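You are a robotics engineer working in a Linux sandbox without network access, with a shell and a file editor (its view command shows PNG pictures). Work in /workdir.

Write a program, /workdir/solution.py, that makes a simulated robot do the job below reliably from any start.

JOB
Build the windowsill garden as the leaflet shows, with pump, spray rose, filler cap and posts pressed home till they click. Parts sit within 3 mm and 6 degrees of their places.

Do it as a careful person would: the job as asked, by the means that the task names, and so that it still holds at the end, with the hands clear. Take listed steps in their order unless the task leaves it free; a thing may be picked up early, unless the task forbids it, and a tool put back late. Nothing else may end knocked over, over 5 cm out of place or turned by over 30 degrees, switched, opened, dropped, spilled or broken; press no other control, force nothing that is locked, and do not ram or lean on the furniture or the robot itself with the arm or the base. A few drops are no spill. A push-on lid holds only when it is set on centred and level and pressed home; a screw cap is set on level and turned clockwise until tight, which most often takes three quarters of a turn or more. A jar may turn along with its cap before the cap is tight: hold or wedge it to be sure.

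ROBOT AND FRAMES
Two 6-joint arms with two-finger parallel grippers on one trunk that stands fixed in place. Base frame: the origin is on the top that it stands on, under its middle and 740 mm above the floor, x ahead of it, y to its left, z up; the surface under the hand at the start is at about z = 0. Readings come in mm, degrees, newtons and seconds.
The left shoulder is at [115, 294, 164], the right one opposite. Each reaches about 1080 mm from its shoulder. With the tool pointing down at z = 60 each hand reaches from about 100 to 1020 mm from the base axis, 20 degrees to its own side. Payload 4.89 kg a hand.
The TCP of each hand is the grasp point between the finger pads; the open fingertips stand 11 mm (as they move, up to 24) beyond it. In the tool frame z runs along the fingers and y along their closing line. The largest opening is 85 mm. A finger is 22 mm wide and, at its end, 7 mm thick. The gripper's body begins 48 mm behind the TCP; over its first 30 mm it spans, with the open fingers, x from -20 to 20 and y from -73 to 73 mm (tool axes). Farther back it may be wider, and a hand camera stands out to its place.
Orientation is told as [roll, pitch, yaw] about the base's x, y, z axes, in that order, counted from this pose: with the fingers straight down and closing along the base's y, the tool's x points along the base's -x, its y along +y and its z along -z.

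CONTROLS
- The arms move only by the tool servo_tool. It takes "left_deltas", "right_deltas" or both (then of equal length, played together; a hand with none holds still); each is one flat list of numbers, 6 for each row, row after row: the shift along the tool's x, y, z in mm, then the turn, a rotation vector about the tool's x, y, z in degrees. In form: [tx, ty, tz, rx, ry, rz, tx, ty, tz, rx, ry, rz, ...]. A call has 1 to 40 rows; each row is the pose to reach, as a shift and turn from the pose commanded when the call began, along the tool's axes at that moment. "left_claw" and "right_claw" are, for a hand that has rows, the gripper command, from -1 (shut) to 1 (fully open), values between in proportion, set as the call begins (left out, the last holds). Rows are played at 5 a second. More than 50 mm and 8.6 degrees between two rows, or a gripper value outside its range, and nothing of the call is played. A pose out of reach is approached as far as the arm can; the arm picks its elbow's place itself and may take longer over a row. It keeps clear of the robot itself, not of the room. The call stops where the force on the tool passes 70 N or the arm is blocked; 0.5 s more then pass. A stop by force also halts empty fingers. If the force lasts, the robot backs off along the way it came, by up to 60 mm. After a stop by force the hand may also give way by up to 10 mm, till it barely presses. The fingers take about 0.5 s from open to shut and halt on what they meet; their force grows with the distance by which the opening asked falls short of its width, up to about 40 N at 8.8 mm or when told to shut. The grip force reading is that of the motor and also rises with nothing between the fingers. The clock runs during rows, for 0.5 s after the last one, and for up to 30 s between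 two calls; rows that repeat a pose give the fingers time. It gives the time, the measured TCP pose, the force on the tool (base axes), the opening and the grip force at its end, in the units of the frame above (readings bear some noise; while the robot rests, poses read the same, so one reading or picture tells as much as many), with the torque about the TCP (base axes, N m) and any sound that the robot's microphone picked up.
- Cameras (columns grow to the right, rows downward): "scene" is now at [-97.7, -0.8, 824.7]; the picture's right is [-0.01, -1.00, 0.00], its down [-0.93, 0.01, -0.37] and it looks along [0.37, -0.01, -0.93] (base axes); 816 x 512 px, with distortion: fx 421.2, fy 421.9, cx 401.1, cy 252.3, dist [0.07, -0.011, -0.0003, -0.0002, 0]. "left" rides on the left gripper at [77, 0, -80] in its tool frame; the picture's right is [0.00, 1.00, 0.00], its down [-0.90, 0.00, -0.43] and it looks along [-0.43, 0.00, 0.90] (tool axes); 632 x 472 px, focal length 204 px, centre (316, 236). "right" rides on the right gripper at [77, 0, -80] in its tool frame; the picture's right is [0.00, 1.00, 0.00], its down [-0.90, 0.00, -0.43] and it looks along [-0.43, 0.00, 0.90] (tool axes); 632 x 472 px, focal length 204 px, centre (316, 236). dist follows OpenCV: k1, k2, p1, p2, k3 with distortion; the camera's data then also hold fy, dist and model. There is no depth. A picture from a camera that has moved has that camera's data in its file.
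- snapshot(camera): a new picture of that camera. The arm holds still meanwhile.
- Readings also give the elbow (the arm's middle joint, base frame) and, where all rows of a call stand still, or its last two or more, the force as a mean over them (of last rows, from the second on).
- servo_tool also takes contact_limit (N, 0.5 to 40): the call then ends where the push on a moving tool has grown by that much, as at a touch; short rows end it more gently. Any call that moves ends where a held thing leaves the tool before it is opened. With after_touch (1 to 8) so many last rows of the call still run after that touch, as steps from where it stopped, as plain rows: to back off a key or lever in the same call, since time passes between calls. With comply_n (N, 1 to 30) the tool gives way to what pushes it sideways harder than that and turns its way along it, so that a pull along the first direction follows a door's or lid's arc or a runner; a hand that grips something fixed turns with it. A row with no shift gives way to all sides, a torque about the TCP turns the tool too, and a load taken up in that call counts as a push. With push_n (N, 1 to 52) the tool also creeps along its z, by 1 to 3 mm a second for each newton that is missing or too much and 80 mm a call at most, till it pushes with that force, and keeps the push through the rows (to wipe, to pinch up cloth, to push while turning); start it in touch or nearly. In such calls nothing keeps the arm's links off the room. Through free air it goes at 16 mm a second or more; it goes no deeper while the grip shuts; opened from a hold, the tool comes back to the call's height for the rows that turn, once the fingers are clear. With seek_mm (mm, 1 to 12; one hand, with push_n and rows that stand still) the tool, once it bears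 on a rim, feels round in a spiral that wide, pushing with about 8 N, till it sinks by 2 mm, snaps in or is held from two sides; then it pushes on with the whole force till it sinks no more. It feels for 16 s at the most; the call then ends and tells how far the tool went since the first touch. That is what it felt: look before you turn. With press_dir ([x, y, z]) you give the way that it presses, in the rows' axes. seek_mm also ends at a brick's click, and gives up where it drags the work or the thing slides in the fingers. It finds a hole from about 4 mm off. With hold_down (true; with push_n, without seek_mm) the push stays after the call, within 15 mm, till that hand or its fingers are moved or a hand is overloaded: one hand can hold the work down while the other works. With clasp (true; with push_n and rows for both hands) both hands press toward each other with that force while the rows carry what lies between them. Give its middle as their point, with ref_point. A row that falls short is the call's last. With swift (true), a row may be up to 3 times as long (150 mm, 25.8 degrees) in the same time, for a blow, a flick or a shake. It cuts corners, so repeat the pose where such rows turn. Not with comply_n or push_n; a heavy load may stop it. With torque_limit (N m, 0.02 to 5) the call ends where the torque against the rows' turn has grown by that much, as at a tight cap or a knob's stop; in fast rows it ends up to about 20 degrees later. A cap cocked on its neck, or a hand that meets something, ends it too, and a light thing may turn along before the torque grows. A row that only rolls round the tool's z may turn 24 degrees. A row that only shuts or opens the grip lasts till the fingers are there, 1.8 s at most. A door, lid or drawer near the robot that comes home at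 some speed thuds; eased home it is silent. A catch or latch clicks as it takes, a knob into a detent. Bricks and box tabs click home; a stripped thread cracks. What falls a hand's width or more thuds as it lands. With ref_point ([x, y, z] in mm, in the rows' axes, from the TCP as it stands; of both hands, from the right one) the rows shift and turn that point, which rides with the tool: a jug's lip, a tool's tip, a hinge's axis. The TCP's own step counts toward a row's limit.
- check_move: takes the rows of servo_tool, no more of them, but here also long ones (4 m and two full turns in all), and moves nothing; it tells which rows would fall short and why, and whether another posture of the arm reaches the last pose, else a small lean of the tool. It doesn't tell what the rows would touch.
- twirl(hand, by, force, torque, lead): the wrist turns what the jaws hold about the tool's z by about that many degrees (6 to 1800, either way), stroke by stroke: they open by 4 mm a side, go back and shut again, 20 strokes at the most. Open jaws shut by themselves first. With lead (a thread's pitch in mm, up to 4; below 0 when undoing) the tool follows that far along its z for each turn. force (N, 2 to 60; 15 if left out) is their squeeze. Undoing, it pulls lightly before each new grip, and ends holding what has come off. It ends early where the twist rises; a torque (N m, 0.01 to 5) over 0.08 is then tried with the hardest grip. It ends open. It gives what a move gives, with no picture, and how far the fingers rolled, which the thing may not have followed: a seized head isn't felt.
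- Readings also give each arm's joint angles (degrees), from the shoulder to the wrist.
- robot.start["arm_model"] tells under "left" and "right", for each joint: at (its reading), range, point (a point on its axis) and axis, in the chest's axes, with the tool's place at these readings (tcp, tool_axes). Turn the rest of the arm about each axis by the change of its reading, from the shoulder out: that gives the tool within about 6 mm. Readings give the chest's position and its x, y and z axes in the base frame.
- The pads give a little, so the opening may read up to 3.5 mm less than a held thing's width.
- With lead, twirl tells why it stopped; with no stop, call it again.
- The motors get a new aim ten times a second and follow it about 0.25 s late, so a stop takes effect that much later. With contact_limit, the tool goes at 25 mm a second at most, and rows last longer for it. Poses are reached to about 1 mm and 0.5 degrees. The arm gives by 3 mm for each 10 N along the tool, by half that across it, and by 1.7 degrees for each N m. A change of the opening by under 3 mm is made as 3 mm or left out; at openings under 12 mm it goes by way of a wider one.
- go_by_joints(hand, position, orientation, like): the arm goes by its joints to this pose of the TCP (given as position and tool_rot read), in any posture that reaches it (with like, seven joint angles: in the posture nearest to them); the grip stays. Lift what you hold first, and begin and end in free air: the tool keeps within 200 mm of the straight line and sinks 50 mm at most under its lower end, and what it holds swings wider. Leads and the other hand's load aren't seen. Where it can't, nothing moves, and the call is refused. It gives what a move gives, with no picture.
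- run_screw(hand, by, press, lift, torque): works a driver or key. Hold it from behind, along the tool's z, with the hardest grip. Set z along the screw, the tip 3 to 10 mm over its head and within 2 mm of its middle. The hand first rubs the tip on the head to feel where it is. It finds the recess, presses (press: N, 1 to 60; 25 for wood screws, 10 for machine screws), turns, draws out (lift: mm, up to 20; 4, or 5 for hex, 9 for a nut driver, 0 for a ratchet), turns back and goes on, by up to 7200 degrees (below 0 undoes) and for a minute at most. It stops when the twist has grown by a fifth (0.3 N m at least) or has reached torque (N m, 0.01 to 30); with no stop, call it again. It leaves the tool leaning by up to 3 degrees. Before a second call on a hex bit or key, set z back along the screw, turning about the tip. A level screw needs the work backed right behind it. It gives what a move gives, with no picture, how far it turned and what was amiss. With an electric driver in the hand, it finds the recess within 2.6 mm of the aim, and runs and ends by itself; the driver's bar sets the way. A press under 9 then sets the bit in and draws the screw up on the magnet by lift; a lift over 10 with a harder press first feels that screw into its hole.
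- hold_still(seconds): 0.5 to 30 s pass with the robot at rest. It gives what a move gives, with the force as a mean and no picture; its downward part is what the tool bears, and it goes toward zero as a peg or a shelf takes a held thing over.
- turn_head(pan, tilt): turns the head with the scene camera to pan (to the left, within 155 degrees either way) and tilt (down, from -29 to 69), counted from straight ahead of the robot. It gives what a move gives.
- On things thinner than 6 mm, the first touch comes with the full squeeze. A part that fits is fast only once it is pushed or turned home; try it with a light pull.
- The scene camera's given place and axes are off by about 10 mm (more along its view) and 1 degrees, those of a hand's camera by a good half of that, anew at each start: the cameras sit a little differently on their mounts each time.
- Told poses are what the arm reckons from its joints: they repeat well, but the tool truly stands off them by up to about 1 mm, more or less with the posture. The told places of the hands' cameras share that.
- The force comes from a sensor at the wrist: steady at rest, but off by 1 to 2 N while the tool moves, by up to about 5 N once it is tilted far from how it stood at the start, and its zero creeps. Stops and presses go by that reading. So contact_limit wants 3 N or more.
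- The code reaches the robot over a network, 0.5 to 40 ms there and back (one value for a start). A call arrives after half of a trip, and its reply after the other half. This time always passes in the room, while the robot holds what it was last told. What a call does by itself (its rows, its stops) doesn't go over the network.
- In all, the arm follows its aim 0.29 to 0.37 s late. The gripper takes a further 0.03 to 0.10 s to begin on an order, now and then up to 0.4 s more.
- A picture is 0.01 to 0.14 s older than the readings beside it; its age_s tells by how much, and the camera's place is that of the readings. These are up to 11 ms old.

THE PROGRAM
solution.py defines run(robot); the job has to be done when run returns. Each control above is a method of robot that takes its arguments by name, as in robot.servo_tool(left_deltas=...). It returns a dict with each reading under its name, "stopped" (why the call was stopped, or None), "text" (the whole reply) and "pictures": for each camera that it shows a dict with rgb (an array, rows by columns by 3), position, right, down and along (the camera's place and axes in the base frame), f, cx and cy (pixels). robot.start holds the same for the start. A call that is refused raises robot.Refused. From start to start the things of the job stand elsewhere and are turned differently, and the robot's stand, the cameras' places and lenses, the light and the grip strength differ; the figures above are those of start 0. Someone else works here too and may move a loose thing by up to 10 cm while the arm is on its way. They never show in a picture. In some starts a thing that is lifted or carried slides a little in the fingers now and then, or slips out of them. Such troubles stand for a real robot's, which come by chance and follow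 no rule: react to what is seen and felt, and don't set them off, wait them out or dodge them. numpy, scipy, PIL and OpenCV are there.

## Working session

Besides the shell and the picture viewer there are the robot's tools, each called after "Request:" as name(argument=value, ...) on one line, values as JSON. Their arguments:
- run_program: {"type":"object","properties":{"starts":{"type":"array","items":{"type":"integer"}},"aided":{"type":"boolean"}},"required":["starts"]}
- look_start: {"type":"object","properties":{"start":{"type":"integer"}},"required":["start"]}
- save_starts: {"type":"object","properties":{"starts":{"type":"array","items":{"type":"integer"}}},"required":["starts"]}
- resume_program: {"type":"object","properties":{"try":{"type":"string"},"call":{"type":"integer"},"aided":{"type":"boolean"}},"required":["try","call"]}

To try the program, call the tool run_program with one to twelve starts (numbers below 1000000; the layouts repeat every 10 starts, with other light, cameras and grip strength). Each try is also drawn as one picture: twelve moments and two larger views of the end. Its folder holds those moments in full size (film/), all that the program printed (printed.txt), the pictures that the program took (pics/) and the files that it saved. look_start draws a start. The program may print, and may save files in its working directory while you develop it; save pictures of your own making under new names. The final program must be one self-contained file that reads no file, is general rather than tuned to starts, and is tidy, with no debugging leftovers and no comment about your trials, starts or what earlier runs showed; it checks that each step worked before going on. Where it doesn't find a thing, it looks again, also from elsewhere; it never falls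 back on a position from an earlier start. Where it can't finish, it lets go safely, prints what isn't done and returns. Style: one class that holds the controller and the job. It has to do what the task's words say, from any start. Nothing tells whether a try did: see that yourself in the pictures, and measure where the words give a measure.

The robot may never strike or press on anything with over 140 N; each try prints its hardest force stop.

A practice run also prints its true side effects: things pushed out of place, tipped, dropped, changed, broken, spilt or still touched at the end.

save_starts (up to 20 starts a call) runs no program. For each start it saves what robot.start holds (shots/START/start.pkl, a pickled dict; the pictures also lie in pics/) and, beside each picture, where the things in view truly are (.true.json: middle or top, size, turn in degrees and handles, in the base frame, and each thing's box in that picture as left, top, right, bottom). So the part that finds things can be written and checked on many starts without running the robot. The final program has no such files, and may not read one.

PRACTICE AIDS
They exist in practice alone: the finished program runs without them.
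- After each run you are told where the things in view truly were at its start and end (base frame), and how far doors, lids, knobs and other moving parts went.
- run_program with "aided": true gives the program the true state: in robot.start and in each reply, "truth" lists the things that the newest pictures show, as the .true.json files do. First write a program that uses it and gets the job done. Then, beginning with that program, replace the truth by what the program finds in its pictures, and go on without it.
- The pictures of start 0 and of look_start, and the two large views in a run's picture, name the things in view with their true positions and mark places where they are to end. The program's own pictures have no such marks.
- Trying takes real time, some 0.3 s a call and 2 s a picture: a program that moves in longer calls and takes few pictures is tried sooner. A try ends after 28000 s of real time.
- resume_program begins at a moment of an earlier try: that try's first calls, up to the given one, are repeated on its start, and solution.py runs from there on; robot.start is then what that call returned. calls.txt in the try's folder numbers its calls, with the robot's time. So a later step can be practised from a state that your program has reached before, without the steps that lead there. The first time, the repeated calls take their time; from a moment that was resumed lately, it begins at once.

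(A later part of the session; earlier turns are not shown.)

```bash
cd /workdir && wc -l src/*.py && cat dev/final.sh dev/build.sh
```

```text
    45 src/00_head.py
   111 src/05_math.py
    71 src/07_shapes.py
   129 src/08_parts.py
    19 src/10_class.py
   175 src/20_arm.py
   110 src/30_motion.py
   267 src/40_vision.py
   257 src/45_detect.py
    96 src/50_world.py
   228 src/55_survey.py
   134 src/60_grasp.py
   390 src/70_handle.py
  2032 total
#!/bin/bash
cd /workdir; dev/build.sh; cp dev/garden.py solution.py; printf '\n\ndef run(robot):\n    GardenBuilder(robot).build()\n' >> solution.py; python3 -m py_compile solution.py
#!/bin/bash
cd /workdir; cat src/[0-9]*.py > dev/garden.py; python3 -m py_compile dev/garden.py; wc -l dev/garden.py
```

```bash
cd /workdir && cat src/00_head.py src/05_math.py src/07_shapes.py src/08_parts.py src/10_class.py
```

```text
"""Builds the windowsill garden with two arms, guided by the hand cameras and the wrist forces.

Lengths are in mm, angles in degrees, forces in N. A pose is a 4 x 4 matrix.
"""
from itertools import combinations, permutations, product
from types import SimpleNamespace

import cv2
import numpy as np
from scipy.optimize import least_squares
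from scipy.spatial.transform import Rotation

HANDS = ('left', 'right')
UP = np.array([0.0, 0.0, 1.0])

# The right arm; the left one is its mirror image.
SHOULDER = np.array([60.0, -420.0, 163.9])
UPPER_ARM, FOREARM, WRIST_SIDE, WRIST_LINK, HAND_LENGTH = 425.0, 392.0, 134.0, 100.0, 242.1
JOINT_LOW = np.array([-166.0, -91.0, 9.0, -62.0, 14.0, -171.0])
JOINT_HIGH = np.array([166.0, 108.0, 158.0, 269.0, 166.0, 171.0])
JOINT_WEIGHT = np.array([1.0, 1.0, 0.7, 0.4, 0.4, 0.25])
PARKED = np.array([-25.0, -25.0, 80.0, 55.0, 90.0, -25.0])
PARKINGS = [PARKED + [turned, 0, 0, 0, 0, 0] for turned in (0, -50, 50, -100)]
DOWNWARD = np.diag([-1.0, 1.0, -1.0, 1.0])
FULL_OPENING = 85.0
CAMERA, PALM = np.array([77.0, 0.0, -80.0]), np.array([0.0, 0.0, -65.0])  # in the tool frame
SIGHT = np.array([-0.309, 0.0, 0.951])  # a line of sight that passes well clear of the fingers
TRAVEL_MARGIN = 12.0
OUT_OF_REACH = 'out of reach'
TABLE = np.array([625.0, 476.0])  # half its length and depth
PART_HEIGHT = 66.0  # travel stays above loose parts, wherever they are
SURE, PRESENT = 0.6, 0.42  # the scores from which a new sighting is believed, and a thing counts as still there

CLOSE = 370.0  # the range within which a picture tells the small parts apart
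HOVER = 95.0  # how far above a grasp the hand comes to look
PLAY, RELEASE = 14.0, 8.0  # how much wider than a part the fingers open to take it and to let it go
RELAY = 5.0  # the cost of setting a part down for a new grip
SPOT_TURNS = 12
DRAG = 40.0  # how far the fingertips draw a part out of a corner
BEYOND = 5.0  # how far past its expected end the hand feels for a contact
GIVE = np.array([0.15, 0.15, 0.3])  # of the arm along the tool's axes, in mm per N
# Where a part is tried, along the tool's x and y; the camera is least sure of x.
PROBES = sorted(((x + 0.55 * (row % 2), 0.9 * row) for x in np.arange(-3, 4) * 1.1 for row in range(-2, 3)),
                key=lambda probe: np.hypot(probe[0], 1.5 * probe[1]))[:16]


def shift(x=0.0, y=0.0, z=0.0):
    pose = np.eye(4)
    pose[:3, 3] = x, y, z
    return pose


def turn(axis, degrees):
    """The turn about 'x', 'y' or 'z'; an array of angles gives a stack of poses."""
    angle = np.radians(degrees)
    i, j = {'x': (1, 2), 'y': (2, 0), 'z': (0, 1)}[axis]
    pose = np.broadcast_to(np.eye(4), np.shape(angle) + (4, 4)).copy()
    pose[..., i, i] = pose[..., j, j] = np.cos(angle)
    pose[..., j, i] = np.sin(angle)
    pose[..., i, j] = -np.sin(angle)
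    return pose


def twist(six):
    """The pose given by a shift and a rotation vector."""
    pose = shift(*six[:3])
    pose[:3, :3] = Rotation.from_rotvec(six[3:], degrees=True).as_matrix()
    return pose


def untwist(pose):
    return np.r_[pose[:3, 3], Rotation.from_matrix(pose[:3, :3]).as_rotvec(degrees=True)]


def flat_poses(x, y, yaw, z=0.0):
    """Upright poses; arrays give a stack of them."""
    x, y, yaw, z = np.broadcast_arrays(x, y, yaw, z)
    poses = turn('z', yaw)
    poses[..., 0, 3], poses[..., 1, 3], poses[..., 2, 3] = x, y, z
    return poses


def pointing(origins, directions):
    """Poses whose x axes point along some directions, with their y axes level."""
    x, y, z = directions.T
    return (flat_poses(origins[:, 0], origins[:, 1], np.degrees(np.arctan2(y, x)), origins[:, 2])
            @ turn('y', -np.degrees(np.arctan2(z, np.hypot(x, y)))))


def inverse(pose):
    return np.linalg.inv(pose)


def carry(pose, points):
    """Points moved by a pose, or by each of a stack of poses."""
    return np.asarray(points, float) @ np.swapaxes(pose[..., :3, :3], -1, -2) + pose[..., None, :3, 3]


def heading(pose):
    return np.degrees(np.arctan2(pose[1, 0], pose[0, 0]))


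def tilt_of(pose):
    return np.degrees(np.arccos(np.clip(pose[2, 2], -1, 1)))


def wrap(degrees):
    return (degrees + 180.0) % 360.0 - 180.0


def norm(vectors):
    return np.linalg.norm(vectors, axis=-1)


def balls(start, end, radius, count):
    """A row of balls (x, y, z, radius)."""
    return np.c_[np.linspace(start, end, count), np.full(count, radius)]


def block(x, y, half_x, half_y, bottom, top, radius=0.0):
    """An upright box, grown sideways by radius: x, y, yaw, half sizes, radius, bottom, top."""
    return [x, y, 0.0, half_x, half_y, radius, bottom, top]


def drum(radius, bottom, top, x=0.0, y=0.0):
    return block(x, y, 0.0, 0.0, bottom, top, radius)


def distance_to_blocks(points, blocks):
    """The distance of each point to each block; below zero inside."""
    x, y, yaw, half_x, half_y, radius, bottom, top = np.asarray(blocks, np.float32).T
    px, py, pz = (np.asarray(points[..., k, None], np.float32) for k in range(3))
    cos, sin = np.cos(np.radians(yaw)), np.sin(np.radians(yaw))
    u = np.abs((px - x) * cos + (py - y) * sin) - half_x
    v = np.abs((py - y) * cos - (px - x) * sin) - half_y
    side = np.sqrt(np.maximum(u, 0) ** 2 + np.maximum(v, 0) ** 2) + np.minimum(np.maximum(u, v), 0) - radius
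    height = np.maximum(bottom - pz, pz - top)
    return np.sqrt(np.maximum(side, 0) ** 2 + np.maximum(height, 0) ** 2) + np.minimum(np.maximum(side, height), 0)


def joined(parts):
    """Several sets of balls, each given by centres and radii, as one."""
    return np.concatenate([part[0] for part in parts], 1), np.concatenate([part[1] for part in parts])


def gap_between(centres_a, radii_a, centres_b, radii_b):
    """The least gap between two sets of balls, for each entry of a stack."""
    squared = ((centres_a ** 2).sum(-1)[..., None] + (centres_b ** 2).sum(-1)[..., None, :]
               - 2 * centres_a @ np.swapaxes(centres_b, -1, -2))
    return (np.sqrt(np.maximum(squared, 0)) - radii_a[:, None] - radii_b).min(axis=(-1, -2))


def fingertip(opening):
    """How far the fingertips stand beyond the TCP."""
    return np.sqrt(57.5 ** 2 - (opening / 2 - 5.5) ** 2) - 33.0



def circle(radius, z, x=0.0, y=0.0, start=0.0, end=360.0):
    """Points along an arc, each with its direction."""
    count = int(np.clip(radius * (end - start) / 150, (end - start) / 20, 48))
    angle = np.radians(start + (np.arange(count) + 0.5) / count * (end - start))
    cos, sin = np.cos(angle), np.sin(angle)
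    return np.c_[x + radius * cos, y + radius * sin, z + 0 * cos, -sin, cos, 0 * cos]


def line(start, end):
    """Points along a straight edge, each with its direction."""
    start, span = np.array(start, float), np.subtract(end, start)
    count = int(np.clip(norm(span) / 3, 3, 30))
    along = (np.arange(count)[:, None] + 0.5) / count
    return np.c_[start + along * span, np.tile(span / norm(span), (count, 1))]


def rectangle(half_x, half_y, z, corner=1.0, x=0.0, y=0.0):
    """The straight parts of a level rectangle."""
    a, b = half_x - corner, half_y - corner
    edges = [line([x - a, y + side * half_y, z], [x + a, y + side * half_y, z]) for side in (-1, 1)]
    edges += [line([x + side * half_x, y - b, z], [x + side * half_x, y + b, z]) for side in (-1, 1)]
    return np.concatenate(edges)


def cuboid(half_x, half_y, bottom, top, corner=1.0):
    uprights = [line([a * half_x, b * half_y, bottom + corner], [a * half_x, b * half_y, top - corner])
                for a in (-1, 1) for b in (-1, 1)]
    return np.concatenate([rectangle(half_x, half_y, z, corner) for z in (bottom, top)] + uprights)


def rolled(angles, half_x, y, z):
    return np.concatenate([turn('x', angles) @ shift(half_x, side * y, -z) for side in (-1, 1)])


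def colour_of(form, pose):
    """Bare metal has a colour only as it lies and mirrors the light from above."""
    return None if form.colour == 'metal' and abs(pose[2, 2]) > 0.9 else form.colour


def shape(edges, blocks=(), cones=(), **more):
    """A thing as it stands upright on the origin.

    edges are its sharp edges, blocks fill it, cones are its round sides (radius and z, below and above).
    pieces span the convex parts that have its colour, marks are the edges by which it is searched for, ends those
    that place a long thing lengthwise, and rests are the turns that lay it down in the ways it can rest.
    rolls are poses of a long thing in which one of its edges runs from the origin along x.
    A hollow thing hides none of its edges.
    """
    blocks = list(blocks)
    for low_radius, bottom, high_radius, top in cones:
        slices = int(abs(high_radius - low_radius) / 1.5) + 1
        radii, levels = np.linspace(low_radius, high_radius, slices + 1), np.linspace(bottom, top, slices + 1)
        blocks += [drum(min(radii[k:k + 2]), levels[k], levels[k + 1]) for k in range(slices)]
    edges = np.concatenate(edges)
    form = SimpleNamespace(edges=edges, blocks=np.array(blocks, float), cones=cones, hollow=False, colour=None,
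                           pieces=[edges], marks=edges, ends=(), rolls=(), rests=[], count=1, round=bool(cones))
    vars(form).update(more)
    form.pieces = [piece[:, :3] for piece in form.pieces]
    form.paint = np.concatenate(form.pieces)
    form.middle, form.lengthwise = form.paint.mean(0), np.eye(3)[np.ptp(form.paint, axis=0).argmax()]
    hull = np.r_[edges[:, :3], form.paint]
    form.stances = [np.eye(4)] + [shift(*-carry(rest, [form.middle])[0, :2], -carry(rest, hull)[:, 2].min()) @ rest
                                  for rest in form.rests]
    sides = [line(turn('z', angle)[:3, :3] @ [cone[0], 0, cone[1]], turn('z', angle)[:3, :3] @ [cone[2], 0, cone[3]])[:, :3]
             for cone in cones for angle in (0, 120, 240)]
    hull, form.skin = np.concatenate([hull] + sides), hull[:1]
    while len(form.skin) < 48:
        form.skin = np.r_[form.skin, hull[None, norm(hull[:, None] - form.skin).min(1).argmax()]]
    return form


def tank_shape():
    """The label is on the side toward -y; four ribs on the floor guide the pump."""
    edges = [rectangle(140, 70, 68, 14), rectangle(137.4, 67.4, 68, 12)]
    blocks = [block(0, 0, 140, 70, 0, 5)]
    for side in (-1, 1):
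        edges += [circle(12.5, 50, side * 153, 0, -40 - side * 90, 220 - side * 90), circle(7, 50, side * 153),
                  rectangle(2, 12, 9, 0.5, x=side * 24.7), rectangle(8, 2, 9, 0.5, y=side * 18.5)]
        blocks += [block(0, side * 68.5, 136, 1.5, 0, 68), block(side * 138.5, 0, 1.5, 66, 0, 68),
                   drum(12.5, 15, 50, side * 153)]
    marks = np.r_[rectangle(138.7, 68.7, 68, 14)[1::4], circle(8, 50, 153)[::5], circle(8, 50, -153)[::5]]
    label = np.array([(x, -70.5, z) for x in range(-100, 101, 25) for z in (25, 47)])
    return shape(edges, blocks, marks=marks, colour='green', pieces=[label])


def deck_shape():
    """The dipstick's hole is toward -y, the filler neck toward y."""
    holes = [circle(21, 12, x, y) for x, y in POD_PLACES]
    edges = [rectangle(140, 70, 12), circle(6.5, 12, 0, -44), circle(9.5, 22, 0, 44), rectangle(26.5, 6, 32)]
    blocks = [block(0, 0, 140, 70, 0, 12), block(0, 0, 26.5, 6, 12, 32), drum(11, 12, 22, 0, 44)]
    return shape(edges + holes, blocks, marks=np.r_[edges[0][2::5], np.concatenate(holes)[::4]], colour='green',
                 pieces=[np.r_[edges[0], rectangle(140, 70, 6)]], rolls=rolled(np.arange(-42, 43, 6), 140, 70, 12))


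def bar_shape():
    stripe, holes = rectangle(140, 6.8, 16), np.r_[circle(4.2, 16, -153), circle(4.2, 16, 153)]
    top = np.r_[rectangle(166, 19, 16), stripe]
    return shape([cuboid(166, 19, 0, 16), stripe, holes], [block(0, 0, 166, 19, 0, 16)], colour='green', pieces=[stripe],
                 marks=top[::2], ends=np.r_[top[top[:, 3] == 0], holes], rolls=rolled(np.arange(-40, 41, 20), 140, 6.8, 16))


def post_shape():
    """The flat foot goes into the tank, the pin into the bar."""
    rims = np.r_[circle(6.3, 0), circle(6.9, 148), circle(2.5, 163)]
    sides = [line([x, y, 0], [x, y, 148])[::3] for x, y in circle(6.9, 0)[::4, :2]]
    return shape([rims], cones=[(6.9, 0, 6.9, 148), (3.7, 148, 3.7, 161)], marks=np.concatenate(sides), ends=rims,
                 pieces=[rims[:36]], rolls=rolled(np.arange(0, 180, 60), 0, 6, 0) @ turn('y', 90),
                 rests=[turn('y', 90)], colour='metal', count=2)


def leaflet_shape():
    """The sheet's foot lies along x; it leans back toward y."""
    corners = np.array([[-211, 0, 0], [211, 0, 0], [211, 150.7, 266], [-211, 150.7, 266]], float)
    edges = np.concatenate([line(corners[k - 1], corners[k]) for k in range(4)])
    blocks = [block(0, (z * 0.566 + 193) / 2, 211, (193 - z * 0.566) / 2, z, z + 19) for z in np.arange(14) * 19]
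    return shape([edges], blocks, marks=edges[1::3], hollow=True)


def table_shape():
    """The table with what adjoins it: a bench with plants at one end, and a leaning board behind it."""
    blocks = [block(-925, 0, 300, 1500, 0, 165), block(-1000, 0, 250, 1500, 165, 330),
              block(-250, 640, 20, 25, 0, 240), block(250, 640, 20, 25, 0, 240), block(0, 1100, 600, 400, 0, 200)]
    blocks += [block(0, 690 - (z - 140) * 0.3, 292, 18, z, z + 42) for z in range(160, 400, 42)]
    return shape([rectangle(*TABLE, 0, 20)], blocks, hollow=True)


def turned_shape(cones, lines=(), lean=0.0, painted=0, **more):
    """A round thing. lean is how its axis slopes when it lies; its colour begins with the cone painted."""
    rims = [[circle(cone[0], cone[1]), circle(cone[2], cone[3])] for cone in cones]
    edges = [rims[0][0]] * (len(cones) > 1) + rims[-1] + [circle(*rim) for rim in lines]
    return shape(edges, cones=cones, pieces=[np.concatenate(pair) for pair in rims[painted:]],
                 rests=[turn('y', 90 - lean), turn('y', 180)], **more)


POST_FOOT = 26.0
POD_PLACES = [(x, y) for x in (-98, 98) for y in (-33, 33)]
SHAPES = {
    'table': table_shape(), 'tank': tank_shape(), 'deck': deck_shape(), 'leaflet': leaflet_shape(), 'bar': bar_shape(),
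    'holder': shape([cuboid(75, 25, 0, 32)] + [circle(6.1, 32, x) for x in (-50, 0, 50)], [block(0, 0, 75, 25, 0, 32)],
                    marks=cuboid(75, 25, 0, 32)[::4]),
    'post': post_shape(),
    'pump': shape([cuboid(21.4, 15.4, 0.5, 27.5, 2), circle(4.3, 39.6)], [block(0, 0, 21.4, 15.4, 0.5, 27.5)],
                  [(4.4, 28, 4.4, 39.6)], colour='black', pieces=[cuboid(21.4, 15.4, 0.5, 27.5, 0)],
                  rests=[turn('x', 90), turn('y', 90), turn('y', 145)], round=False),
    'rose': turned_shape([(9.3, 0, 9.3, 16.5), (14, 16.5, 14, 22.7)], lean=16, colour='blue',
                         blocks=[drum(11, 22, 25)]),
    'cap': turned_shape([(15.4, 0, 15.4, 17.5)], colour='yellow'),
    'dipstick': turned_shape([(5.9, 0, 5.9, 56), (10.5, 56, 10.5, 68)], lean=4.7, painted=1, colour='red'),
    'basket': turned_shape([(15, 0, 18.5, 33.7), (24.25, 33.7, 24.25, 45.5)], [(19.9, 45.5)], 15, colour='black', count=4),
    'pod': turned_shape([(13.3, 0, 16.7, 52.4)], lean=3.7, colour='brown', count=4, blocks=[drum(10, 52, 64)]),
    'dome': turned_shape([(27.6, 0, 27.6, 43)], count=4)}
# For parts that look much the same when they are turned over or round: that turn, and the marks that tell it.
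TELLING = {'deck': (turn('z', 180), shape([circle(6.5, 12, 0, -44), circle(9.5, 22, 0, 44)], SHAPES['deck'].blocks)),
           'cap': (shift(z=17.5) @ DOWNWARD, shape([circle(11.4, 0)], SHAPES['cap'].blocks)),
           'dome': (shift(z=43) @ DOWNWARD, shape([circle(27.6, 2)], SHAPES['dome'].blocks, colour='green')),
           'pump': (shift(z=28) @ DOWNWARD, shape([circle(4.3, 39.6)], SHAPES['pump'].blocks, SHAPES['pump'].cones)),
           'post': (shift(z=156) @ DOWNWARD, shape([SHAPES['post'].ends], SHAPES['post'].blocks, SHAPES['post'].cones[1:]))}
POST_TOPS = shape([circle(radius, z, x) for x in (-153, 153) for radius, z in ((6.6, 0), (3.9, 12))],
                  [drum(radius, bottom, top, x) for x in (-153, 153) for radius, bottom, top in ((6.9, -99, 0), (3.4, 0, 14))])
SMALL_PARTS = ('rose', 'dipstick', 'cap', 'pod', 'basket', 'pump', 'dome')
RIVALS = {'pump': 'basket', 'basket': 'pump', 'cap': 'pod'}  # parts of much the same colour

# How each part is taken, the best way first: its width there, the middle of the grip (x, z), how far the fingertips reach
# past that, and the part's axis along which the fingers close (None for a round part).
GRIPS = {'pump': [(32, 0, 17, 7, 1), (44, 0, 17, 7, 0), (39.6, 0, 20, 7, 2)],
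         'rose': [(28, 0, 19.5, 9, None), (25, 0, 12.5, 9, 2), (18.6, 0, 5, 3, None)],
         'deck': [(12, 0, 24, 9, 1)],
         'cap': [(31, 0, 11, 6, None), (17.5, 0, 9, 9, 2)],
         'dipstick': [(21, 0, 62, 3.5, None), (69, 0, 34.5, 5, 2)],
         'basket': [(48.5, 0, 40, 3.5, None), (46, 0, 23, 17, 2)],
         'pod': [(33, 0, 50, 4, None), (30, 0, 22, 4, None)],
         'dome': [(55, 0, 32, 10, None), (43, 0, 21.5, 0, 2)],
         'post': [(13.8, 0, 128, 14, None), (13.8, 0, 80, 4, None), (13.8, 0, 25, 4, None)],
         'bar': [(38, x, 9, 6, 1) for x in (0, -35, 35)]}
SEAT_TILT = {'dome': 16, 'post': 65, 'dipstick': 65, 'deck': 35}
SQUEEZE = {'pod': 3.0, 'dome': 3.5, 'basket': 4.0}  # how far under its width a frail part is gripped
# How far each part goes into its seat, and how much of that may be left when it first bears.
ENTRY = {'pump': (6, 2.3), 'rose': (12, 8), 'deck': (7, 2.3), 'cap': (9, 5), 'dipstick': (55, 50), 'basket': (34, 25),
         'pod': (43, 35), 'dome': (12, 4), 'post': (POST_FOOT, 20), 'bar': (16, 3)}
LONG_PARTS = ('deck', 'bar')  # they hide their seats, and swing in the fingers when one end bears
CLICKING = ('pump', 'rose', 'cap', 'post')
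LOOSE_FITS = ('basket', 'pod', 'dome')  # their seats don't centre them
SYMMETRY = {'pump': 180, 'bar': 180, 'deck': 360}

# Ranges of red over green and of blue over both, as logarithms of ratios to the table's.
COLOURS = {'blue': [(-3, 0.1), (0.3, 3)], 'green': [(-3, -0.2), (-1, 0.0)], 'red': [(0.6, 3), (-3, 0)],
           'yellow': [(-0.2, 0.75), (-3, -0.3)], 'brown': [(-0.1, 0.85), (-1.3, -0.33)],
           'black': [(-0.25, 0.6), (-0.3, 0.4)], 'metal': [(0.1, 3), (-0.1, 3)]}
MAST = np.array([drum(45, 0, 70), block(-27, -10, 97, 35, 60, 100)]
                + [drum(22, z, z + 40, -14 - (z - 80) * 0.2) for z in range(100, 900, 40)])

# The leaflet's steps: the part, what it is seated on, and its place in the tank's frame.
DECK_TOP = 73.0
STEPS = ([('pump', 'tank', (0, 0, 6)), ('rose', 'pump', (0, 0, 34)), ('deck', 'tank', (0, 0, DECK_TOP - 12)),
          ('cap', 'deck', (0, 44, DECK_TOP + 1)), ('dipstick', 'deck', (0, -44, DECK_TOP - 55))]
         + [(kind, host, (x, y, DECK_TOP + z)) for kind, host, z in
            (('basket', 'deck', -34), ('pod', 'basket', -31), ('dome', 'basket', 0)) for x, y in POD_PLACES]
         + [('post', 'tank', (x, 0, 50 - POST_FOOT)) for x in (-153, 153)] + [('bar', 'tank', (0, 0, 172))])

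class GardenBuilder:
    def __init__(self, robot):
        self.robot = robot
        self.state = robot.start
        self.aim = {hand: self.tool(hand) for hand in HANDS}
        self.unloaded = {hand: self.force(hand) for hand in HANDS}
        self.trail = {hand: [] for hand in HANDS}
        self.random = np.random.default_rng(0)
        self.mount = {hand: np.eye(4) for hand in HANDS}
        self.table_tone = {}
        self.things = []
        self.ghosts = []
        self.carried = None
        self.heard = ''
        self.views = []
        self.sought = []
        self.table = self.tank = None
```

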